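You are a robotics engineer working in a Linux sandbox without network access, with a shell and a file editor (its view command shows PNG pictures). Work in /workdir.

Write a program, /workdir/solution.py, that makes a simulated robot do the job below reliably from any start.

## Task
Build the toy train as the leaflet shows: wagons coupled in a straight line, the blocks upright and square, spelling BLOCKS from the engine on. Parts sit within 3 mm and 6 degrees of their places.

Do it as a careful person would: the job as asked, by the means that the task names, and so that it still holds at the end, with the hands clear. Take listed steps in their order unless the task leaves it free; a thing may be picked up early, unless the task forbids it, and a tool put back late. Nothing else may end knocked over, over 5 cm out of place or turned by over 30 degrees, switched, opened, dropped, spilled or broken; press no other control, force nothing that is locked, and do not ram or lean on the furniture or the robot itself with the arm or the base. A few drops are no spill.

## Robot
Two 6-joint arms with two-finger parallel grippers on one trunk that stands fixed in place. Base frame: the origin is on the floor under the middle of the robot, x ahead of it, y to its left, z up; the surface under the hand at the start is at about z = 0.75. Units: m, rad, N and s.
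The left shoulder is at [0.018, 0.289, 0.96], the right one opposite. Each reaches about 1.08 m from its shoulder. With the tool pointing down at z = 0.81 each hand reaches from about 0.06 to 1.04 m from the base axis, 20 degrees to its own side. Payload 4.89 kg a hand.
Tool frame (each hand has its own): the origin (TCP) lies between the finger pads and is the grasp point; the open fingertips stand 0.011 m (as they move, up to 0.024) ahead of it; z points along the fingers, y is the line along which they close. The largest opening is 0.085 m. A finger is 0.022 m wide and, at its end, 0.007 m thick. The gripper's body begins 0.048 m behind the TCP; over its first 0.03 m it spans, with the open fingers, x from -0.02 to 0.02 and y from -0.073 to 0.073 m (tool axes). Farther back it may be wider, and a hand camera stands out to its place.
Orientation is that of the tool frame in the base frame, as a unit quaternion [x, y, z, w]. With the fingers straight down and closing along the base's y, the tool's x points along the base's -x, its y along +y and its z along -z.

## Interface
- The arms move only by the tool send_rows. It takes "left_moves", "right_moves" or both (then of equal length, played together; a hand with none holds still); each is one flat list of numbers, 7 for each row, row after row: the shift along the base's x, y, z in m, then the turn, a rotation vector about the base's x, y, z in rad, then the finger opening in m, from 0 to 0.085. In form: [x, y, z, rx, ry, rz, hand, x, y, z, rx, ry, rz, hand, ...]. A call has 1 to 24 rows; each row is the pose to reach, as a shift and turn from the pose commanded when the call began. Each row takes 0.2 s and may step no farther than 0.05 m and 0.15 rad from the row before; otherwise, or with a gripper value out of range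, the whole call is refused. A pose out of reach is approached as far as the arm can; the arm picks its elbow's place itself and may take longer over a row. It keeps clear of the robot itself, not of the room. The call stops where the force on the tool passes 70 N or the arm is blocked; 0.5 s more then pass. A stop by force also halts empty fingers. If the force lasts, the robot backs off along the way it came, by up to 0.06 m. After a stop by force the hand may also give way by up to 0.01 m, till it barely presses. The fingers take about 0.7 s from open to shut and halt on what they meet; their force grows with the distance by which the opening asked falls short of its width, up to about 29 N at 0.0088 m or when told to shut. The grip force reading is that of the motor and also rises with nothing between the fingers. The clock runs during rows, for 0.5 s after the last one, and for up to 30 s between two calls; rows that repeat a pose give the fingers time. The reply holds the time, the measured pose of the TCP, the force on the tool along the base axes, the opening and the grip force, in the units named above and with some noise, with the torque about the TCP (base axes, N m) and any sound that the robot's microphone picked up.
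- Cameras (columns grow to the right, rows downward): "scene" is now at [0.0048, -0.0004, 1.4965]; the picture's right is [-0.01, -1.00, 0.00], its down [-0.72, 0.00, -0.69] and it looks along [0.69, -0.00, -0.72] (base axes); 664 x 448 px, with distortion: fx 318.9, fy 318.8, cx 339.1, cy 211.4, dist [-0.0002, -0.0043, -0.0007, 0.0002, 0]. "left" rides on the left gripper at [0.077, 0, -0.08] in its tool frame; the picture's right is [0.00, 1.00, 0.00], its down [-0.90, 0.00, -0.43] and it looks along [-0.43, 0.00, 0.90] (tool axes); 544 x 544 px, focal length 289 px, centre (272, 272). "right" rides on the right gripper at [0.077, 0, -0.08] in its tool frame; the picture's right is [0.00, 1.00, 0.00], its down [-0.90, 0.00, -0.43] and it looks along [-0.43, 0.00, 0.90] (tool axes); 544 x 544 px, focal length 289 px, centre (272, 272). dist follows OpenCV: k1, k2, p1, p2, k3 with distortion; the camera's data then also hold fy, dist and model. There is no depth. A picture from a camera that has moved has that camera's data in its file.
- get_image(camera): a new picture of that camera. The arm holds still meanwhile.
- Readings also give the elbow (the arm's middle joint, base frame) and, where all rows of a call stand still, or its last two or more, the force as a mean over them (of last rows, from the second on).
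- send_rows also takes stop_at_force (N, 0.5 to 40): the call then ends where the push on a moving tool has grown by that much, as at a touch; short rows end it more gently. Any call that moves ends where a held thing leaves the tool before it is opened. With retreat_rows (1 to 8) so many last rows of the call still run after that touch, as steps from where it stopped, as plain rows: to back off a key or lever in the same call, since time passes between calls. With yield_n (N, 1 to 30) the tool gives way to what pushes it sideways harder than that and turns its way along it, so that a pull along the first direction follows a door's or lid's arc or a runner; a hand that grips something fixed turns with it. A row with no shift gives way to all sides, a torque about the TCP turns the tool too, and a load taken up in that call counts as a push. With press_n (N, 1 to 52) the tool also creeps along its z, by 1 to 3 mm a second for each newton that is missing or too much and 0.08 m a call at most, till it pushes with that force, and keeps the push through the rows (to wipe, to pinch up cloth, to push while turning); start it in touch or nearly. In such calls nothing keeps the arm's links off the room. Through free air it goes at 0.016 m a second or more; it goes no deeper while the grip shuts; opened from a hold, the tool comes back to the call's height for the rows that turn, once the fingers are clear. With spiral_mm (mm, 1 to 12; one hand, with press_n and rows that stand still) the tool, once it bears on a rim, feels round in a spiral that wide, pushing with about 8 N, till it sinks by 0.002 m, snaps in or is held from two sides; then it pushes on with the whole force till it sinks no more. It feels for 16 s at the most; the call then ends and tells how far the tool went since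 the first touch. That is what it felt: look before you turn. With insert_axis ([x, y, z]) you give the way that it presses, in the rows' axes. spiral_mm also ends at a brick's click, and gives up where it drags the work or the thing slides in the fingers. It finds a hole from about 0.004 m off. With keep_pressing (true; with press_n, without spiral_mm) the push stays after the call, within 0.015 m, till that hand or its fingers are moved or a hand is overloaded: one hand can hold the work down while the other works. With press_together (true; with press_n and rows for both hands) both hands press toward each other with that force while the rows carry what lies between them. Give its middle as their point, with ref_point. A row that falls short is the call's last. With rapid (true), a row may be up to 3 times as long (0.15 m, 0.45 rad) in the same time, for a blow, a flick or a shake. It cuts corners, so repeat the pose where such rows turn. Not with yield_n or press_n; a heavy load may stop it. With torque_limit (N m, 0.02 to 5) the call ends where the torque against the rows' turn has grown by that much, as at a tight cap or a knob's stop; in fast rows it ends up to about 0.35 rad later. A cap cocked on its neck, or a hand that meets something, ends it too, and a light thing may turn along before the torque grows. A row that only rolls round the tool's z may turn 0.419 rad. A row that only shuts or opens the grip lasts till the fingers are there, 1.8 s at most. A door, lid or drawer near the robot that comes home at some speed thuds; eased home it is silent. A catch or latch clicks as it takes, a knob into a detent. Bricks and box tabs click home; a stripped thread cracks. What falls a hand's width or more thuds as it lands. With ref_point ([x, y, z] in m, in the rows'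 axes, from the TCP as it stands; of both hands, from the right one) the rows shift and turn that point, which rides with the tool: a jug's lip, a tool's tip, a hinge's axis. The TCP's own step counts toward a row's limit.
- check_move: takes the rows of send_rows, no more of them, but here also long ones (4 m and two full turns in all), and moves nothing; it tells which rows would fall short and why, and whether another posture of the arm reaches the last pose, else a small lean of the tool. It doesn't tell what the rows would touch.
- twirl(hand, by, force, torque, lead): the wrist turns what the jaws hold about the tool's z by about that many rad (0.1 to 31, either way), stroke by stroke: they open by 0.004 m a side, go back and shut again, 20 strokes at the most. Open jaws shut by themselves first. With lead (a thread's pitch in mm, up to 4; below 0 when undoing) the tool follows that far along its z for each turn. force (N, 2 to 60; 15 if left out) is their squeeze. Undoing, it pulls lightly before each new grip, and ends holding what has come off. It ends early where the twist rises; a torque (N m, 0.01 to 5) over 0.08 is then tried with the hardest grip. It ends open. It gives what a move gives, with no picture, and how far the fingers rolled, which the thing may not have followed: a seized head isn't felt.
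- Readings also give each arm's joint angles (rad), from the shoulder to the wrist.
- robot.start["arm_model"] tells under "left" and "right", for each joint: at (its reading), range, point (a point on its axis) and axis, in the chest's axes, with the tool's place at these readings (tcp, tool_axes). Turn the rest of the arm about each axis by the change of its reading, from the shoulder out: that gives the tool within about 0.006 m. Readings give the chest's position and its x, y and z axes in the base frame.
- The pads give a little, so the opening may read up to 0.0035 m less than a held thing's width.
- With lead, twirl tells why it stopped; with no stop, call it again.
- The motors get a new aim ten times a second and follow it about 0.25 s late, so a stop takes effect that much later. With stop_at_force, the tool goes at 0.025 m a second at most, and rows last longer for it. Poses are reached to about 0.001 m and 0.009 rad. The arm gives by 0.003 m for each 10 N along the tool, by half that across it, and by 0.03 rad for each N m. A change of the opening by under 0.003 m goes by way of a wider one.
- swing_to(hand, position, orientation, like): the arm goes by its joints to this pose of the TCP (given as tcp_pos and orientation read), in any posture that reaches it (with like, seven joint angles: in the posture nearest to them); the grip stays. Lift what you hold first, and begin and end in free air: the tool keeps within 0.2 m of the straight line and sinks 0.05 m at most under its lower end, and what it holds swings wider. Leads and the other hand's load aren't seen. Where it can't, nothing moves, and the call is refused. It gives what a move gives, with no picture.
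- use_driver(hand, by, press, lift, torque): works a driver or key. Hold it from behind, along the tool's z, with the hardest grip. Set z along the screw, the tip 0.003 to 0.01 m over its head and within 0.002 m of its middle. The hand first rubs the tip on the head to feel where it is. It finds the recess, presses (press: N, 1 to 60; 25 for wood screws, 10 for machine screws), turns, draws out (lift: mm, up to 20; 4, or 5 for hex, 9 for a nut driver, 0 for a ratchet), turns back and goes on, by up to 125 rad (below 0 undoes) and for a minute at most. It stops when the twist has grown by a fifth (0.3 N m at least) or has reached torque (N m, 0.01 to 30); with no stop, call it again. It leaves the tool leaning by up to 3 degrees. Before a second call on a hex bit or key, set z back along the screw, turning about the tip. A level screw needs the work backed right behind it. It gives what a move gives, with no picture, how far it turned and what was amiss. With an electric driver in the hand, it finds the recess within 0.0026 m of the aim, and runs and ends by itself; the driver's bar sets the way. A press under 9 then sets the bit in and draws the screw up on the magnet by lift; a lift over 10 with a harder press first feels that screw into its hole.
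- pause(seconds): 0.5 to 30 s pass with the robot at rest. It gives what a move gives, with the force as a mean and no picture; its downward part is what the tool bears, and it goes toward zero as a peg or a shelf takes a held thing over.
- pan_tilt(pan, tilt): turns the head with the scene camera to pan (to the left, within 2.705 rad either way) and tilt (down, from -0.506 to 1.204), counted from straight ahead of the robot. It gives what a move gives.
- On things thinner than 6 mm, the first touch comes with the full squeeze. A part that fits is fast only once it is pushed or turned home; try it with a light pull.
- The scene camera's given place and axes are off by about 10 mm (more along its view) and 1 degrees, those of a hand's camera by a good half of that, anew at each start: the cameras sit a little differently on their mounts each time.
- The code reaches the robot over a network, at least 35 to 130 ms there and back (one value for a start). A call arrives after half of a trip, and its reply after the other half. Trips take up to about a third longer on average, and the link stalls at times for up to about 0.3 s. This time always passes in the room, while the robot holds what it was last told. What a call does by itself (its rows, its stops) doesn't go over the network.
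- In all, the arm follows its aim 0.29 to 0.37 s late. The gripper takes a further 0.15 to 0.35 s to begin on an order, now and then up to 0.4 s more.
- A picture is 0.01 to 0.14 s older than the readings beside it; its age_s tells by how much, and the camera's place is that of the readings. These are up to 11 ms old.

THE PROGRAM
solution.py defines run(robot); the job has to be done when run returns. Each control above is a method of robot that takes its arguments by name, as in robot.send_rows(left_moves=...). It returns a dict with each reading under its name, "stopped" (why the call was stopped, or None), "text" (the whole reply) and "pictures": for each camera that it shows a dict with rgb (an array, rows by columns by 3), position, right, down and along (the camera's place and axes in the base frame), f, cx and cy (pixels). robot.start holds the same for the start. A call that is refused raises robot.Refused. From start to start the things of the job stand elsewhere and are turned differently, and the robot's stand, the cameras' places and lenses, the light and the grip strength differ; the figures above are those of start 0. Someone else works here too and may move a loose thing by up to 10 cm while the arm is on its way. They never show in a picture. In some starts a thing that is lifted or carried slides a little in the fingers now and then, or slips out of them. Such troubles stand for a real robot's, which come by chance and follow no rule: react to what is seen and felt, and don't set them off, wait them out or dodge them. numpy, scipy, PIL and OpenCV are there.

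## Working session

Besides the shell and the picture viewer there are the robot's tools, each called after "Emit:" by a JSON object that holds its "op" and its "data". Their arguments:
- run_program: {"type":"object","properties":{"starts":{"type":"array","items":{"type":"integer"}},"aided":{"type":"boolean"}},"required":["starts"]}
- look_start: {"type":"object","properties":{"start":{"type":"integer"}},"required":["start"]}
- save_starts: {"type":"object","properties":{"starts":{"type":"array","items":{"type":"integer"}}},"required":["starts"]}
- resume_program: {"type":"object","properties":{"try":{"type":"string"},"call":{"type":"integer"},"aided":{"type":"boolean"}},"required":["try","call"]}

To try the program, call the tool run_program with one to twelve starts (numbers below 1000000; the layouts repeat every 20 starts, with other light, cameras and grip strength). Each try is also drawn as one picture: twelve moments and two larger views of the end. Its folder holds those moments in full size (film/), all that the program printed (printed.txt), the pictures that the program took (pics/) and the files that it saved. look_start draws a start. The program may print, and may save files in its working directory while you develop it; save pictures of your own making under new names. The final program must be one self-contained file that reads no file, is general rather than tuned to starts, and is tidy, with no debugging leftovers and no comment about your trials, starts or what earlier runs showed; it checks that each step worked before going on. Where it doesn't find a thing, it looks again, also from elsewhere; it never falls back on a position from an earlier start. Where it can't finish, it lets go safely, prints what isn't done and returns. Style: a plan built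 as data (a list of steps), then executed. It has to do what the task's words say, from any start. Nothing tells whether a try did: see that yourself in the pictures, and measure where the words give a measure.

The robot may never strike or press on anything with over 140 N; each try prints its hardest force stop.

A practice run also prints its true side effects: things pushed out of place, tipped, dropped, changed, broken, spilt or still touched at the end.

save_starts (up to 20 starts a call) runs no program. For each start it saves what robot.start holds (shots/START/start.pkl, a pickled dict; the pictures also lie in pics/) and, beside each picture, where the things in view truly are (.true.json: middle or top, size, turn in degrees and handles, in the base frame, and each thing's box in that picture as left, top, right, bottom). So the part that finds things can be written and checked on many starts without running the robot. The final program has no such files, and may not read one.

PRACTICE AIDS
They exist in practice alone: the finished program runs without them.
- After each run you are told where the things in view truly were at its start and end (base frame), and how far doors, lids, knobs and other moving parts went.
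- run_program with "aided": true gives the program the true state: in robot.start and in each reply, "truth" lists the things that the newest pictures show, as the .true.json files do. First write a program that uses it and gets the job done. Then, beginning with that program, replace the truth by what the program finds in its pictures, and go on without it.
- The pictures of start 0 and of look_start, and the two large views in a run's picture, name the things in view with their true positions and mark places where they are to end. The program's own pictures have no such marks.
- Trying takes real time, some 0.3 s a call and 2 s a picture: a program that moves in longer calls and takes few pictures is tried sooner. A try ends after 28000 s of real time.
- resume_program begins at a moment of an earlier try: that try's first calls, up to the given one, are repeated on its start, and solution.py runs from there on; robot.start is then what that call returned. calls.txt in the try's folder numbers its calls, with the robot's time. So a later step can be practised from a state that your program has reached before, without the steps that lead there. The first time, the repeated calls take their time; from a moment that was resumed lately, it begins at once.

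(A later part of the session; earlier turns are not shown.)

Emit:
{"op": "run_program", "data": {"starts": [0,2,9,15]}}

```text
start 0: the program ran to its end; ended at 56 s after 31 calls; force stops 0; side effects: none; picture: runs/005_start0/film.png
truly, at the start (base frame, m): red-wheeled engine chassis middle [0.712, -0.108, 0.801], turned 34.0 degrees; train wagon middle [0.887, -0.002, 0.787], turned -90.0 degrees; train wagon middle [0.899, -0.221, 0.787], turned -64.0 degrees; black boiler middle [0.838, 0.387, 0.776], turned -86.0 degrees; red cab middle [0.719, 0.001, 0.782], turned 174.0 degrees; white roof middle [0.795, 0.099, 0.767], turned 147.0 degrees; grey funnel middle [0.682, 0.13, 0.775], turned -43.0 degrees; gold dome middle [0.6, 0.129, 0.77], turned 72.0 degrees; pink peg block middle [0.666, -0.45, 0.773], turned -40.0 degrees; orange peg block middle [0.819, -0.407, 0.777], turned 48.0 degrees; yellow peg block middle [0.578, -0.401, 0.774], turned -135.0 degrees; green peg block middle [0.7, 0.332, 0.777], turned -111.0 degrees; blue peg block middle [0.557, -0.254, 0.768], turned 80.0 degrees; purple peg block middle [0.739, -0.292, 0.777], turned 23.0 degrees; blue work board middle [0.792, 0.01, 0.754], turned -90.0 degrees
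truly, at the end (base frame, m): red-wheeled engine chassis middle [0.712, -0.108, 0.801], turned 34.0 degrees; train wagon middle [0.887, -0.002, 0.787], turned -90.0 degrees; train wagon middle [0.899, -0.221, 0.787], turned -64.0 degrees; black boiler middle [0.838, 0.387, 0.776], turned -86.0 degrees; red cab middle [0.719, 0.001, 0.782], turned 174.0 degrees; white roof middle [0.795, 0.099, 0.767], turned 147.0 degrees; grey funnel middle [0.682, 0.13, 0.775], turned -43.0 degrees; gold dome middle [0.6, 0.129, 0.77], turned 72.0 degrees; pink peg block middle [0.666, -0.45, 0.773], turned -40.0 degrees; orange peg block middle [0.819, -0.407, 0.777], turned 48.0 degrees; yellow peg block middle [0.578, -0.401, 0.774], turned -135.0 degrees; green peg block middle [0.7, 0.332, 0.777], turned -111.0 degrees; blue peg block middle [0.557, -0.254, 0.768], turned 80.0 degrees; purple peg block middle [0.739, -0.292, 0.777], turned 23.0 degrees
truly, parts that move: base tier left door turns from 0 (shut) to 150 (open) degrees: 0 at the start, 0 to 0 on the way, 0 at the end; base tier door frame turns from 0 (shut) to 90 (open) degrees: 90 at the start, 90 to 90 on the way, 90 at the end; base tier front snap bead slides from 0 (shut) to 4 (open) mm: 0 at the start, 0 to 0 on the way, 0 at the end
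[0.786 0.014 0.759] 0.0
left None [0.74 0.25 1.07] roll -0.04 0.04 elbow [ 0.002  0.009 -0.002] bias [ 0.8 -0.5 -0.9] [-0.6  0.7 -1.6] err [ 0.7 -0.9  0.8] [2. 1. 0.]
left None [0.64 0.1  1.03] roll 0.05 -0.04 elbow [ 0.003  0.007 -0.001] bias [-0.3 -0.5 -0.7] [-1.1 -0.2  0.7] err [-0.7 -0.7 -1.2] [ 1. -2. -4.]
left None [0.76 0.16 1.04] roll -1.61 1.61 elbow [ 0.002  0.007 -0.002] bias [ 0.5  0.5 -0.8] [0.7 0.  1.6] err [-0.9 -0.9 -1.2] [-0.  1. -3.]
left None [0.76 0.2  1.04] roll 1.32 -1.32 elbow [ 0.003  0.007 -0.002] bias [-0.5 -0.6 -0.8] [-0.1 -0.5 -2.4] err [-0.  -0.4 -0.4] [-1.  0.  3.]
left None [0.74 0.29 1.07] roll 2.41 -2.42 elbow [ 0.002  0.008 -0.001] bias [-0.6 -0.1 -0.7] [ 2.4 -0.1 -1.6] err [ 0.  -1.3 -0.9] [-0. -2.  5.]
left None [0.71 0.16 1.03] roll -0.67 0.67 elbow [0.001 0.006 0.003] bias [ 0.4 -0.3 -0.6] [-0.9 -0.3 -2.3] err [ 0.4 -0.7  1.1] [-0.  2. -1.]
right None [ 0.74 -0.23  1.07] roll 0.08 0.08 elbow [ 0.006 -0.005 -0.   ] bias [0.3 0.6 0.4] [-0.7 -0.3 -0.8] err [ 1.  -1.1  0.2] [ 2. -1.  0.]
right None [ 0.64 -0.07  1.03] roll -0.00 -0.01 elbow [ 0.004 -0.01  -0.001] bias [ 0.3 -0.1  0.9] [-1.   1.8 -0.6] err [ 2.6  1.3 -0.3] [-1.  3. -0.]
right None [ 0.76 -0.13  1.04] roll 1.65 1.64 elbow [ 0.001 -0.006  0.002] bias [ 0.5 -0.5  0.8] [ 0.   1.3 -1.3] err [-1.9  0.9 -0.3] [ 0. -4.  0.]
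right None [ 0.76 -0.17  1.04] roll -1.28 -1.27 elbow [-0.001 -0.006 -0.   ] bias [0.1 0.5 1. ] [-0.6  1.1 -1.3] err [-0.6 -0.2 -0.9] [-1.  1.  6.]
right None [ 0.74 -0.26  1.07] roll -2.37 -2.37 elbow [ 0.001 -0.005 -0.001] bias [-0.7 -0.1  0.8] [0.  0.4 0.1] err [ 0.1 -0.  -0.1] [-0. -2. -1.]
right None [ 0.71 -0.13  1.03] roll 0.71 0.70 elbow [ 0.002 -0.006 -0.001] bias [ 0.4 -0.2  0.5] [-0.6 -0.3 -1.2] err [ 0.7 -0.3  1.1] [-1.  1. -2.]

start 2: the program ran to its end; ended at 57 s after 31 calls; force stops 0; side effects: none; picture: runs/005_start2/film.png
truly, at the start (base frame, m): red-wheeled engine chassis middle [0.883, 0.351, 0.797], turned 101.0 degrees; train wagon middle [0.853, 0.005, 0.787], turned 95.0 degrees; train wagon middle [0.715, -0.396, 0.787], turned 146.0 degrees; black boiler middle [0.718, 0.229, 0.776], turned 27.0 degrees; red cab middle [0.574, 0.175, 0.782], turned -139.0 degrees; white roof middle [0.66, 0.416, 0.767], turned 36.0 degrees; grey funnel middle [0.525, 0.249, 0.775], turned -89.0 degrees; gold dome middle [0.607, 0.253, 0.77], turned 40.0 degrees; pink peg block middle [0.489, -0.474, 0.768], turned 19.0 degrees; orange peg block middle [0.605, -0.23, 0.777], turned 18.0 degrees; yellow peg block middle [0.518, -0.177, 0.777], turned -9.0 degrees; green peg block middle [0.475, 0.068, 0.773], turned 107.0 degrees; blue peg block middle [0.633, -0.035, 0.777], turned -154.0 degrees; purple peg block middle [0.577, 0.037, 0.777], turned -168.0 degrees; base tier front snap bead middle [0.74, 0.489, 0.967], slid to 0.0 (shut 0.0, open 0.004); base tier left door middle [0.631, 0.487, 0.871], turned to 0.0 degrees (shut 0.0, open 150.0)
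truly, at the end (base frame, m): red-wheeled engine chassis middle [0.883, 0.351, 0.797], turned 101.0 degrees; train wagon middle [0.853, 0.005, 0.787], turned 95.0 degrees; train wagon middle [0.715, -0.396, 0.787], turned 146.0 degrees; black boiler middle [0.718, 0.229, 0.776], turned 27.0 degrees; red cab middle [0.574, 0.175, 0.782], turned -139.0 degrees; white roof middle [0.66, 0.416, 0.767], turned 36.0 degrees; grey funnel middle [0.525, 0.249, 0.775], turned -89.0 degrees; gold dome middle [0.607, 0.253, 0.77], turned 40.0 degrees; pink peg block middle [0.489, -0.474, 0.768], turned 19.0 degrees; orange peg block middle [0.605, -0.23, 0.777], turned 18.0 degrees; yellow peg block middle [0.518, -0.177, 0.777], turned -9.0 degrees; green peg block middle [0.475, 0.068, 0.773], turned 107.0 degrees; blue peg block middle [0.633, -0.035, 0.777], turned -154.0 degrees; purple peg block middle [0.577, 0.037, 0.777], turned -168.0 degrees; base tier left side panel middle [0.505, 0.688, 0.872], turned to 90.0 degrees (shut 0.0, open 90.0); base tier left door middle [0.631, 0.487, 0.871], turned to 0.0 degrees (shut 0.0, open 150.0)
truly, parts that move: base tier front snap bead slides from 0 (shut) to 4 (open) mm: 0 at the start, 0 to 0 on the way, 0 at the end; base tier left door turns from 0 (shut) to 150 (open) degrees: 0 at the start, 0 to 0 on the way, 0 at the end; base tier door frame turns from 0 (shut) to 90 (open) degrees: 90 at the start, 90 to 90 on the way, 90 at the end; base tier left side panel turns from 0 (shut) to 90 (open) degrees: 90 at the start, 90 to 90 on the way, 90 at the end
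[0.69  0.008 0.759] 0.026179938779914945
left None [0.64 0.25 1.07] roll -0.09 0.08 elbow [0.002 0.005 0.001] bias [-0.3  0.3 -0.5] [ 1.6 -1.5 -0.3] err [0.5 2.1 1. ] [-0.  1.  0.]
left None [0.54 0.09 1.03] roll -0.06 0.05 elbow [ 0.004  0.005 -0.002] bias [-0.6  0.4 -0.6] [-0.3  0.   0.3] err [-2.2  1.2  0.4] [-1. -1. -4.]
left None [0.66 0.15 1.04] roll -1.68 1.68 elbow [0.002 0.006 0.   ] bias [-0.3 -0.5 -0.5] [0.3 0.2 0.6] err [0.5 0.6 0.4] [-1. -1. -1.]
left None [0.66 0.19 1.04] roll 1.27 -1.27 elbow [-0.     0.004  0.001] bias [-0.2  0.4 -0.7] [ 0.4  1.2 -0.6] err [ 0.2  0.7 -0.3] [-1. -1. -2.]
left None [0.64 0.28 1.07] roll 2.36 -2.37 elbow [ 0.003  0.005 -0.   ] bias [ 0.6  0.3 -0.5] [0.4 2.3 0.8] err [0.4 0.2 0.5] [-0.  3.  1.]
left None [0.61 0.15 1.03] roll -0.75 0.75 elbow [ 0.002  0.006 -0.003] bias [-0.9  0.1 -0.5] [-0.2  0.3  1.5] err [0.5 1.  0.3] [-0. -2. -3.]
right None [ 0.65 -0.23  1.07] roll 0.06 0.06 elbow [ 0.001 -0.007 -0.003] bias [-0.6 -0.3  0.5] [-0.1 -0.   1. ] err [ 1.1  0.3 -0.7] [-2.  1. -0.]
right None [ 0.55 -0.08  1.03] roll 0.01 0.01 elbow [ 0.003 -0.008 -0.002] bias [ 0.  -0.   0.8] [-1.3 -2.  -0.5] err [-0.5  0.3 -0.6] [4. 3. 5.]
right None [ 0.67 -0.14  1.04] roll 1.65 1.64 elbow [ 0.003 -0.008  0.   ] bias [-0.1  0.2  0.9] [ 0.1  0.1 -0.2] err [ 0.6 -0.7  1.3] [ 3. -3. -2.]
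right None [ 0.67 -0.18  1.04] roll -1.30 -1.30 elbow [-0.001 -0.006 -0.002] bias [ 0.4 -0.4  0.7] [0.2 1.1 0.6] err [-0.   0.9  0.2] [-1. -1. -2.]
right None [ 0.65 -0.27  1.07] roll -2.40 -2.40 elbow [-0.001 -0.007  0.   ] bias [0.1 0.  0.8] [-0.4  0.7  1.5] err [ 0.9 -0.1  0.2] [ 1.  1. -2.]
right None [ 0.61 -0.14  1.03] roll 0.71 0.71 elbow [ 0.003 -0.008  0.   ] bias [-0.  -0.1  1. ] [-1.   0.1  0. ] err [ 0.5 -0.4  0.4] [ 0. -1.  0.]

start 9: the program ran to its end; ended at 57 s after 31 calls; force stops 0; side effects: none; picture: runs/005_start9/film.png
truly, at the start (base frame, m): red-wheeled engine chassis middle [0.697, 0.028, 0.801], turned -128.0 degrees; train wagon middle [0.833, 0.08, 0.787], turned 96.0 degrees; train wagon middle [0.845, -0.27, 0.787], turned -166.0 degrees; black boiler middle [0.697, 0.269, 0.776], turned -81.0 degrees; red cab middle [0.932, 0.362, 0.782], turned 49.0 degrees; white roof middle [0.806, 0.299, 0.767], turned 63.0 degrees; grey funnel middle [0.725, 0.478, 0.775], turned 144.0 degrees; gold dome middle [0.927, 0.246, 0.77], turned 2.0 degrees; pink peg block middle [0.622, -0.262, 0.777], turned -50.0 degrees; orange peg block middle [0.726, -0.156, 0.777], turned -43.0 degrees; yellow peg block middle [0.561, -0.394, 0.774], turned -100.0 degrees; green peg block middle [0.559, 0.309, 0.777], turned 113.0 degrees; blue peg block middle [0.662, -0.343, 0.777], turned -116.0 degrees; purple peg block middle [0.73, -0.404, 0.772], turned -76.0 degrees; base tier left door middle [0.681, 0.537, 0.871], turned to 0.0 degrees (shut 0.0, open 150.0); base tier door frame middle [0.79, 0.537, 0.846], turned to 90.0 degrees (shut 0.0, open 90.0)
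truly, at the end (base frame, m): red-wheeled engine chassis middle [0.697, 0.028, 0.801], turned -128.0 degrees; train wagon middle [0.833, 0.08, 0.787], turned 96.0 degrees; train wagon middle [0.845, -0.27, 0.787], turned -166.0 degrees; black boiler middle [0.697, 0.269, 0.776], turned -81.0 degrees; red cab middle [0.932, 0.362, 0.782], turned 49.0 degrees; white roof middle [0.806, 0.299, 0.767], turned 63.0 degrees; grey funnel middle [0.725, 0.478, 0.775], turned 144.0 degrees; gold dome middle [0.927, 0.246, 0.77], turned 2.0 degrees; pink peg block middle [0.622, -0.262, 0.777], turned -50.0 degrees; orange peg block middle [0.726, -0.156, 0.777], turned -43.0 degrees; yellow peg block middle [0.561, -0.394, 0.774], turned -100.0 degrees; green peg block middle [0.559, 0.309, 0.777], turned 113.0 degrees; blue peg block middle [0.662, -0.343, 0.777], turned -116.0 degrees; purple peg block middle [0.73, -0.404, 0.772], turned -76.0 degrees
truly, parts that move: base tier left door turns from 0 (shut) to 150 (open) degrees: 0 at the start, 0 to 0 on the way, 0 at the end; base tier door frame turns from 0 (shut) to 90 (open) degrees: 90 at the start, 90 to 90 on the way, 90 at the end; base tier front snap bead slides from 0 (shut) to 4 (open) mm: 0 at the start, 0 to 0 on the way, 0 at the end
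[0.738 0.056 0.759] 0.0
left None [0.69 0.3  1.07] roll 0.01 -0.01 elbow [-0.     0.009  0.004] bias [ 0.4  0.3 -1.2] [ 0.7 -2.7 -0.7] err [ 0.6  0.6 -1.1] [-2. -1. -2.]
left None [0.59 0.14 1.03] roll 0.10 -0.10 elbow [ 0.003  0.005 -0.003] bias [ 0.3  0.1 -1.3] [-0.4 -0.9 -0.6] err [-0.   1.1 -1.1] [ 3.  2. -0.]
left None [0.71 0.2  1.04] roll -1.57 1.56 elbow [0.002 0.007 0.   ] bias [ 0.   1.  -0.8] [ 1.3 -0.9  0.5] err [-0.9  0.4  0.2] [-3.  2.  3.]
left None [0.71 0.24 1.04] roll 1.38 -1.38 elbow [0.    0.005 0.   ] bias [ 0.  -0.4 -0.9] [-1.3  1.6 -1.6] err [-0.4 -0.5 -0.2] [ 0. -1.  3.]
left None [0.69 0.33 1.07] roll 2.48 -2.48 elbow [0.003 0.007 0.001] bias [-0.3 -0.6 -0.9] [ 1.1  1.6 -0.4] err [-0.1  0.4 -0.2] [-0. -1. -1.]
left None [0.66 0.2  1.03] roll -0.62 0.61 elbow [0.001 0.006 0.002] bias [-0.   0.4 -0.9] [ 0.9 -2.2 -0.2] err [-0.  0. -1.] [0. 4. 4.]
right None [ 0.69 -0.18  1.07] roll 0.15 0.15 elbow [-0.002 -0.007  0.001] bias [0.  0.6 0.8] [-2.2  0.1 -2. ] err [-0.2 -1.   0.4] [4. 1. 2.]
right None [ 0.59 -0.03  1.03] roll 0.09 0.08 elbow [ 0.002 -0.005 -0.002] bias [-0.1  0.4  0.8] [-2.  -0.2 -0.6] err [ 0.3 -2.6  0.9] [ 1.  5. -0.]
right None [ 0.71 -0.09  1.04] roll 1.72 1.72 elbow [ 0.003 -0.006  0.001] bias [0.5 0.3 0.7] [-0.9  1.1 -1.8] err [-0.2 -0.2 -0.6] [-4. -1.  0.]
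right None [ 0.71 -0.13  1.04] roll -1.21 -1.21 elbow [ 0.001 -0.007 -0.002] bias [-0.5  0.   0.8] [ 0.8 -0.9 -0.2] err [ 0.3 -0.   0.1] [ 3. -1.  3.]
right None [ 0.69 -0.22  1.07] roll -2.29 -2.29 elbow [ 0.001 -0.006  0.002] bias [-0.3 -0.1  0.7] [ 1.2 -0.2  0. ] err [-0.2 -0.5  1.1] [-2.  0.  1.]
right None [ 0.66 -0.09  1.03] roll 0.79 0.79 elbow [ 0.003 -0.005 -0.001] bias [0.3 0.3 0.6] [-0.4 -1.2 -1.5] err [-0.7  0.3  0.1] [-3.  5.  3.]

start 15: the program ran to its end; ended at 57 s after 31 calls; force stops 0; side effects: none; picture: runs/005_start15/film.png
truly, at the start (base frame, m): red-wheeled engine chassis middle [0.69, -0.189, 0.801], turned -86.0 degrees; train wagon middle [0.436, -0.051, 0.782], turned 3.0 degrees; train wagon middle [0.718, -0.359, 0.787], turned -156.0 degrees; black boiler middle [0.791, 0.179, 0.776], turned 117.0 degrees; red cab middle [0.516, 0.081, 0.782], turned 4.0 degrees; white roof middle [0.666, 0.328, 0.767], turned 155.0 degrees; grey funnel middle [0.524, 0.312, 0.775], turned -4.0 degrees; gold dome middle [0.677, 0.145, 0.77], turned -104.0 degrees; pink peg block middle [0.447, -0.449, 0.777], turned -166.0 degrees; orange peg block middle [0.53, -0.402, 0.777], turned -74.0 degrees; yellow peg block middle [0.654, -0.475, 0.777], turned 58.0 degrees; green peg block middle [0.708, -0.036, 0.777], turned -126.0 degrees; blue peg block middle [0.465, -0.167, 0.777], turned 57.0 degrees; purple peg block middle [0.567, -0.175, 0.777], turned 15.0 degrees; base tier left door middle [0.581, 0.387, 0.871], turned to 0.0 degrees (shut 0.0, open 150.0); base tier door frame middle [0.69, 0.387, 0.846], turned to 90.0 degrees (shut 0.0, open 90.0)
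truly, at the end (base frame, m): red-wheeled engine chassis middle [0.69, -0.189, 0.801], turned -86.0 degrees; train wagon middle [0.436, -0.051, 0.782], turned 3.0 degrees; train wagon middle [0.718, -0.359, 0.787], turned -156.0 degrees; black boiler middle [0.791, 0.179, 0.776], turned 117.0 degrees; red cab middle [0.516, 0.081, 0.782], turned 4.0 degrees; white roof middle [0.666, 0.328, 0.767], turned 155.0 degrees; grey funnel middle [0.524, 0.312, 0.775], turned -4.0 degrees; gold dome middle [0.677, 0.145, 0.77], turned -104.0 degrees; pink peg block middle [0.447, -0.449, 0.777], turned -166.0 degrees; orange peg block middle [0.53, -0.402, 0.777], turned -74.0 degrees; yellow peg block middle [0.654, -0.475, 0.777], turned 58.0 degrees; green peg block middle [0.708, -0.036, 0.777], turned -126.0 degrees; blue peg block middle [0.465, -0.167, 0.777], turned 57.0 degrees; purple peg block middle [0.567, -0.175, 0.777], turned 15.0 degrees; base tier left side panel middle [0.455, 0.588, 0.872], turned to 90.0 degrees (shut 0.0, open 90.0); base tier left door middle [0.581, 0.387, 0.871], turned to 0.0 degrees (shut 0.0, open 150.0)
truly, parts that move: base tier left door turns from 0 (shut) to 150 (open) degrees: 0 at the start, 0 to 0 on the way, 0 at the end; base tier door frame turns from 0 (shut) to 90 (open) degrees: 90 at the start, 90 to 90 on the way, 90 at the end; base tier front snap bead slides from 0 (shut) to 4 (open) mm: 0 at the start, 0 to 0 on the way, 0 at the end; base tier left side panel turns from 0 (shut) to 90 (open) degrees: 90 at the start, 90 to 90 on the way, 90 at the end
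[ 0.648 -0.1    0.759] 0.0
left None [0.6  0.14 1.07] roll -0.24 0.23 elbow [ 0.003  0.005 -0.001] bias [ 0.9 -0.3 -1. ] [ 0.7 -1.2 -0.9] err [-0.1  1.   0.7] [ 2. -1.  2.]
left None [ 0.5  -0.02  1.03] roll -0.23 0.23 elbow [ 0.006  0.005 -0.001] bias [ 0.4 -0.3 -0.4] [-0.7  0.6 -1. ] err [-0.1 -0.2 -1.3] [ 2. -2.  0.]
left None [0.62 0.05 1.04] roll -1.83 1.83 elbow [ 0.005  0.005 -0.001] bias [ 0.7  0.4 -0.6] [-1.4  1.9 -0.1] err [-0.9  0.7  0.3] [-0. -2. -3.]
left None [0.62 0.08 1.04] roll 1.11 -1.11 elbow [-0.001  0.007 -0.003] bias [-0.  -0.5 -0.5] [ 0.9 -0.5 -1.6] err [ 0.7 -0.3 -0.2] [-2.  3.  0.]
left None [0.6  0.18 1.07] roll 2.19 -2.19 elbow [-0.002  0.004  0.001] bias [-0.6 -0.  -0.7] [ 1.2 -0.4 -1.2] err [ 0.5  0.2 -0.1] [ 3. -4.  1.]
left None [0.57 0.05 1.03] roll -0.92 0.92 elbow [0.001 0.005 0.001] bias [ 0.6  0.1 -1. ] [-1.9  2.1  0.1] err [-0.8  0.4  0.3] [-1. -4. -1.]
right None [ 0.6  -0.34  1.07] roll -0.09 -0.09 elbow [-0.003 -0.007 -0.002] bias [0.4 0.3 0.8] [-0.1  1.6  1. ] err [-1.1  0.2  0.7] [ 2.  1. -4.]
right None [ 0.5  -0.18  1.03] roll -0.14 -0.14 elbow [-0.001 -0.007  0.002] bias [0.4 0.2 0.9] [0.  0.8 0.5] err [-0.2 -0.5  0.5] [-2.  0.  0.]
right None [ 0.62 -0.25  1.04] roll 1.52 1.51 elbow [ 0.001 -0.007  0.003] bias [ 0.3 -0.   0.5] [ 1.6  0.5 -1.4] err [ 0.2  0.4 -0. ] [ 1.  3. -3.]
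right None [ 0.62 -0.28  1.04] roll -1.45 -1.46 elbow [-0.002 -0.005 -0.   ] bias [-0.2  0.1  0.5] [-1.   1.6 -0. ] err [-0.4  0.2  0. ] [-3. -1. -2.]
right None [ 0.6  -0.38  1.07] roll -2.57 -2.57 elbow [-0.004 -0.008 -0.   ] bias [-0.3 -0.3  0.6] [ 0.4  0.4 -0.2] err [ 0.5  0.2 -0.4] [-4. -1. -1.]
right None [ 0.57 -0.25  1.03] roll 0.56 0.56 elbow [-0.    -0.004  0.001] bias [0.4 0.3 0.6] [ 0.4  2.7 -1. ] err [-0.2  0.7  0.5] [-3. -3. -1.]
```

```bash
cd /workdir && ls -la . src dev runs && cat build.sh && cat src/a_geometry.py
```

```text
.:
total 84
drwxr-xr-x  8 agent agent  4096 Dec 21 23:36 .
drwxr-xr-x 22 root  root   4096 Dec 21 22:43 ..
-rwxr-xr-x  1 agent agent   158 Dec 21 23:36 build.sh
drwxr-xr-x  2 agent agent  4096 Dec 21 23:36 dev
drwxr-xr-x  2 agent agent  4096 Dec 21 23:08 pics
drwxr-xr-x  9 agent agent  4096 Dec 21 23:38 runs
drwxr-xr-x 22 agent agent  4096 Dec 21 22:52 shots
-rw-r--r--  1 agent agent 38260 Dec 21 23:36 solution.py
drwxr-xr-x  2 agent agent  4096 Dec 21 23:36 src
drwxr-xr-x  3 agent agent  4096 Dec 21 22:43 start0
-rw-r--r--  1 agent agent   752 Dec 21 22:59 truth.py
-rw-r--r--  1 agent agent  1485 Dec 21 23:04 xlib.py

dev:
total 9232
drwxr-xr-x 2 agent agent    4096 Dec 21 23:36 .
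drwxr-xr-x 8 agent agent    4096 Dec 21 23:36 ..
-rw-r--r-- 1 agent agent   13185 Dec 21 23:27 bundle.pkl
-rw-r--r-- 1 agent agent    6547 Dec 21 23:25 bundle.py
-rw-r--r-- 1 agent agent 6291364 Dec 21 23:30 col.pkl
-rw-r--r-- 1 agent agent     850 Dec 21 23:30 colplot.py
-rw-r--r-- 1 agent agent    2377 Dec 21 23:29 colstat.py
-rw-r--r-- 1 agent agent 3097089 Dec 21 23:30 faces.pkl
-rw-r--r-- 1 agent agent    1945 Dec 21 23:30 faces.py
-rw-r--r-- 1 agent agent    5870 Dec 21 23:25 geo.py
-rw-r--r-- 1 agent agent    1872 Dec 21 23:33 t1.py
-rw-r--r-- 1 agent agent    1863 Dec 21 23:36 x_survey.py

runs:
total 36
drwxr-xr-x 9 agent agent 4096 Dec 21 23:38 .
drwxr-xr-x 8 agent agent 4096 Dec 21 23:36 ..
drwxr-xr-x 3 agent agent 4096 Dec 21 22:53 002_start1
drwxr-xr-x 4 agent agent 4096 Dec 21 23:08 003_start4
drwxr-xr-x 4 agent agent 4096 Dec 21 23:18 004_start4
drwxr-xr-x 4 agent agent 4096 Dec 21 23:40 005_start0
drwxr-xr-x 4 agent agent 4096 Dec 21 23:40 005_start15
drwxr-xr-x 4 agent agent 4096 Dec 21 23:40 005_start2
drwxr-xr-x 4 agent agent 4096 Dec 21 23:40 005_start9

src:
total 52
drwxr-xr-x 2 agent agent  4096 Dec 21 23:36 .
drwxr-xr-x 8 agent agent  4096 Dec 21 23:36 ..
-rw-r--r-- 1 agent agent  9573 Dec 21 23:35 a_geometry.py
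-rw-r--r-- 1 agent agent 21371 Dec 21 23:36 b_vision.py
-rw-r--r-- 1 agent agent  5453 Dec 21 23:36 c_arm.py
#!/bin/bash
cd /workdir; cat src/a_geometry.py src/b_vision.py src/c_arm.py "$@" > solution.py; python3 -c "import ast;ast.parse(open('solution.py').read())"
"""Build the toy train of the leaflet on the work board.

The hand cameras are calibrated on the board, the parts are found by fitting their shapes to
the pictures, and then the steps of PLAN are carried out and checked one by one.
Poses are 4 x 4 matrices in the base frame and in metres; shapes are written in millimetres.
"""
import itertools
from dataclasses import dataclass
from functools import lru_cache

import cv2
import numpy as np
from scipy.spatial import ConvexHull
from scipy.spatial.transform import Rotation

MM = 1e-3
DEG = np.pi / 180
UP = np.array([0.0, 0.0, 1.0])


# ---------------------------------------------------------------- poses

def turn(rotvec):
    return cv2.Rodrigues(np.asarray(rotvec, float))[0]


def rotvec_of(R):
    return Rotation.from_matrix(R).as_rotvec()


def pose(p=(0, 0, 0), R=np.eye(3)):
    T = np.eye(4)
    T[:3, :3], T[:3, 3] = R, p
    return T


def level(x, y, z, yaw=0.0):
    return pose((x, y, z), turn((0, 0, yaw)))


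def inverse(T):
    return pose(-T[:3, :3].T @ T[:3, 3], T[:3, :3].T)


def apply(T, points):
    return np.asarray(points) @ T[:3, :3].T + T[:3, 3]


def shifted(T, shift):
    return pose(T[:3, 3] + shift, T[:3, :3])


def turned_about(T, point, R):
    return pose(point + R @ (T[:3, 3] - point), R @ T[:3, :3])


def unit(v):
    return v / np.maximum(np.linalg.norm(v, axis=-1, keepdims=True), 1e-12)


def angle_between(a, b):
    return float(np.arccos(np.clip(np.dot(a, b), -1, 1)))


def swing(a, b):
    """The shortest rotation vector that takes direction a to direction b."""
    return unit(np.cross(a, b)) * angle_between(a, b)


def yaw_of(T):
    return float(np.arctan2(T[1, 0], T[0, 0]))


def wrapped(angle, period=2 * np.pi):
    return (angle + period / 2) % period - period / 2


def grid(*axes):
    return np.stack(np.meshgrid(*axes, indexing="ij"), -1).reshape(-1, len(axes))


# ---------------------------------------------------------------- shapes

SIGNS = grid(*[(-1.0, 1.0)] * 3)
OCTANT = unit(np.array([(a, b, 4.0 - a - b) for a in range(5) for b in range(5 - a)]))


class Solid:
    """A convex piece of one paint: fine vertices for outlines, a few planes for rays and gaps."""

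    def __init__(self, fine, coarse, paint):
        self.vertices, self.paint = fine * MM, paint
        self.planes = np.unique(ConvexHull(coarse * MM).equations.round(6), axis=0)
        self.centre = (self.vertices.min(0) + self.vertices.max(0)) / 2
        self.radius = np.linalg.norm(coarse * MM - self.centre, axis=1).max()

    def distance(self, points):
        return (points @ self.planes[:, :3].T + self.planes[:, 3]).max(1)


def box(centre, size, rounding, paint):
    half = np.array(size) / 2
    fine = (SIGNS[:, None] * (half - rounding + rounding * OCTANT)).reshape(-1, 3)
    coarse = SIGNS * (half - 0.1 * rounding)
    if rounding > 3:
        coarse = (SIGNS[:, None] * (half - 0.6 * rounding * (1 - np.eye(3)))).reshape(-1, 3)
    return Solid(fine + centre, coarse + centre, paint)


def rod(centre, profile, paint, axis=2):
    """A body of revolution from its (radius, height) profile."""
    def rings(count):
        a = np.arange(count) * 2 * np.pi / count
        points = np.vstack([np.c_[r * np.cos(a), r * np.sin(a), 0 * a + h] for r, h in profile])
        return np.roll(points, axis - 2, axis=1) + centre
    return Solid(rings(32), rings(12), paint)


def hole(x, z, side=1):
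    return rod((x, 0, z), [(5.4, -0.5 * side), (5.4, 0.05 * side)], "hole")


def bore(x, height):
    return [hole(x, height), hole(x, 0, -1)]


def peg(x, foot, top, radius=5.0):
    return rod((x, 0, 0), [(radius, foot), (radius, top - 2), (radius - 1.6, top)], "wood")


def running_gear(paint):
    tyre = [(15.2, -4.5), (17, -2.7), (17, 2.7), (15.2, 4.5)]
    wheels = [rod((x, y, 17), tyre, paint, axis=1) for x in (-46, 46) for y in (-30, 30)]
    return [box((0, 0, 20), (140, 50, 16), 2, "wood"), *wheels,
            box((81, 0, 15), (26, 18, 6), 0.5, "wood"), peg(85, 18, 36, 4.0)]


LYING = turn((np.pi / 2, 0, 0))
ON_END = turn((0, np.pi / 2, 0))
INVERTED = turn((np.pi, 0, 0))


@dataclass(eq=False)
class Shape:
    """A kind of part. Its origin is the middle of its underside; x points to the train's tail."""
    solids: list
    size: tuple                 # of the body that the fingers take, mm
    middle: float               # height of that body's middle, mm
    reach_in: float             # how far the fingertips go past the middle, mm
    symmetry: int               # equal turns about z; 0 for a round part
    rests: tuple = ()           # the ways it can lie, other than upright
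    two_sided: bool = False     # top and bottom are alike
    marking: str = ""           # key of MARKINGS for the picture on its four sides

    def __post_init__(self):
        self.vertices = np.vstack([s.vertices for s in self.solids])
        self.centre = np.array([0, 0, self.middle * MM])
        self.radius = np.linalg.norm(self.vertices - self.centre, axis=1).max()
        self.height = self.vertices[:, 2].max()
        self.is_vehicle = self.symmetry == 1
        samples = grid(*[np.linspace(a, b, int((b - a) / 0.006) + 2)
                         for a, b in zip(self.vertices.min(0), self.vertices.max(0))])
        depth = np.min([s.distance(samples) for s in self.solids], axis=0)
        self.skin = samples[np.abs(depth + 0.002) < 0.0035]


def block(paint, letter):
    return Shape([box((0, 0, 18), (36, 36, 36), 2, paint), *bore(0, 36)], (36, 36, 36), 18, 8, 4,
                 two_sided=letter == "O", marking=letter)


WAGON = Shape([*running_gear("black"), peg(-47, 28, 56), peg(0, 28, 56), peg(47, 28, 56),
               rod((-88, 0, 0), [(12, 20), (12, 28)], "black"),
               box((-74, 0, 24), (8, 14, 8), 0.3, "black")], (140, 50, 16), 20, 9, 1)
SHAPES = {
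    "chassis": Shape([*running_gear("red"), peg(-48, 28, 80), peg(-14, 28, 73), peg(40, 28, 84)],
                     (140, 50, 16), 20, 7, 1),
    "wagon 1": WAGON,
    "wagon 2": WAGON,
    "block B": block("pink", "B"),
    "block L": block("orange", "L"),
    "block O": block("yellow", "O"),
    "block C": block("green", "C"),
    "block K": block("blue", "K"),
    "block S": block("purple", "S"),
    "cab": Shape([box((0, 0, 23), (42, 42, 46), 2.3, "red"), *bore(0, 46)], (42, 42, 46), 23, 9, 4,
                 (LYING,), marking="window"),
    "boiler": Shape([box((0, 0, 17), (69.6, 38, 34), 6, "black"), *bore(-17, 34), *bore(17, 34)],
                    (70, 38, 34), 17, 7, 2, (LYING, ON_END), two_sided=True),
    "roof": Shape([box((0, 0, 8), (52, 52, 16), 4, "white"), *bore(0, 16)], (52, 52, 16), 8, 5, 4,
                  (LYING,), two_sided=True),
    "funnel": Shape([rod((0, 0, 0), [(11, 0), (11, 26)], "grey"),
                     rod((0, 0, 0), [(11, 24.8), (14, 30), (14, 32)], "grey"), *bore(0, 32)],
                    (28, 28, 32), 16, 7, 0, (turn((84 * DEG, 0, 0)), INVERTED)),
    "dome": Shape([rod((0, 0, 0), [(11.5, 0), (12, 0.5), (12, 13.6), (11.4, 16.7), (9.6, 19.4),
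                                   (7, 21.2), (3.9, 21.8)], "yellow"), hole(0, 0, -1)],
                  (24, 24, 22), 11, 8, 0, (LYING, INVERTED)),
}
BOARD = Shape([box((0, 0, -0.2), (376, 856, 0.4), 0.01, "board")], (400, 880, 9), 0, 0, 2)
BOARD_HALF = np.array(BOARD.size[:2]) * MM / 2
BOARD_THICKNESS = BOARD.size[2] * MM
PIN = np.array([85, 0, 36]) * MM
RING = np.array([-88, 0, 20]) * MM


# ---------------------------------------------------------------- the hand

CAMERA = pose((0.077, 0, -0.08), np.array([[0, -0.9026, -0.4305], [1, 0, 0], [0, -0.4305, 0.9026]]))
MAX_OPENING = 0.085


def fingertip(opening):
    """How far the fingertips stand ahead of the TCP."""
    return np.sqrt(0.0572 ** 2 - (opening / 2 - 0.0049) ** 2) - 0.0321


def bar(a, b, thickness, width):
    """A finger link between two (y, z) joints of the tool frame."""
    rim = np.array([(np.cos(t), np.sin(t)) for t in np.arange(8) * np.pi / 4]) * thickness / 2
    side = np.vstack([np.add(a, rim), np.add(b, rim)])
    points = np.vstack([np.c_[np.full(len(side), x), side] for x in (-width / 2, width / 2)])
    return Solid(points, points, "hand")


@lru_cache(maxsize=None)
def gripper(opening_mm):
    """The solids of the hand in the tool frame, and points spread over their faces."""
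    half, tip = opening_mm / 2, fingertip(opening_mm * MM) / MM
    lean = np.arcsin((half - 4.9) / 57.2) + 60 * DEG
    solids = [box((0, 0, -62), (40, 30, 26), 0.1, "hand"),
              rod((0, 0, 0), [(38, -150), (38, -84), (24, -64)], "hand"),
              box((-43, 0, -103), (26, 36, 42), 0.1, "hand")]
    for s in (-1, 1):
        inner, outer = (s * (half + 7.8), tip - 44.8), (s * (half + 25.7), tip - 51.3)
        knuckle = (s * (30.6 + 32.1 * np.sin(lean)), -83.4 + 32.1 * np.cos(lean))
        solids += [box((0, s * (half + 3.7), tip - 19), (22, 7.4, 38), 0.1, "hand"),
                   bar((s * (half + 8), tip - 11), (s * (half + 9), tip - 42), 10, 15),
                   bar(inner, outer, 13, 17), bar((s * 12.7, -76.9), inner, 13, 39),
                   bar(knuckle, outer, 13, 28), bar((s * 30.6, -83.4), knuckle, 16, 28)]
    points = []
    for solid in solids + [box((80, 0, -94), (44, 36, 44), 0.1, "hand")]:
        low, high = solid.vertices.min(0), solid.vertices.max(0)
        step = 0.0055 if high[2] > 0 else 0.01
        samples = grid(*[np.linspace(a, b, int((b - a) / step) + 2) for a, b in zip(low, high)])
        points.append(samples[np.abs(solid.distance(samples) + 0.001) < 0.002])
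    return solids, np.vstack(points)
```

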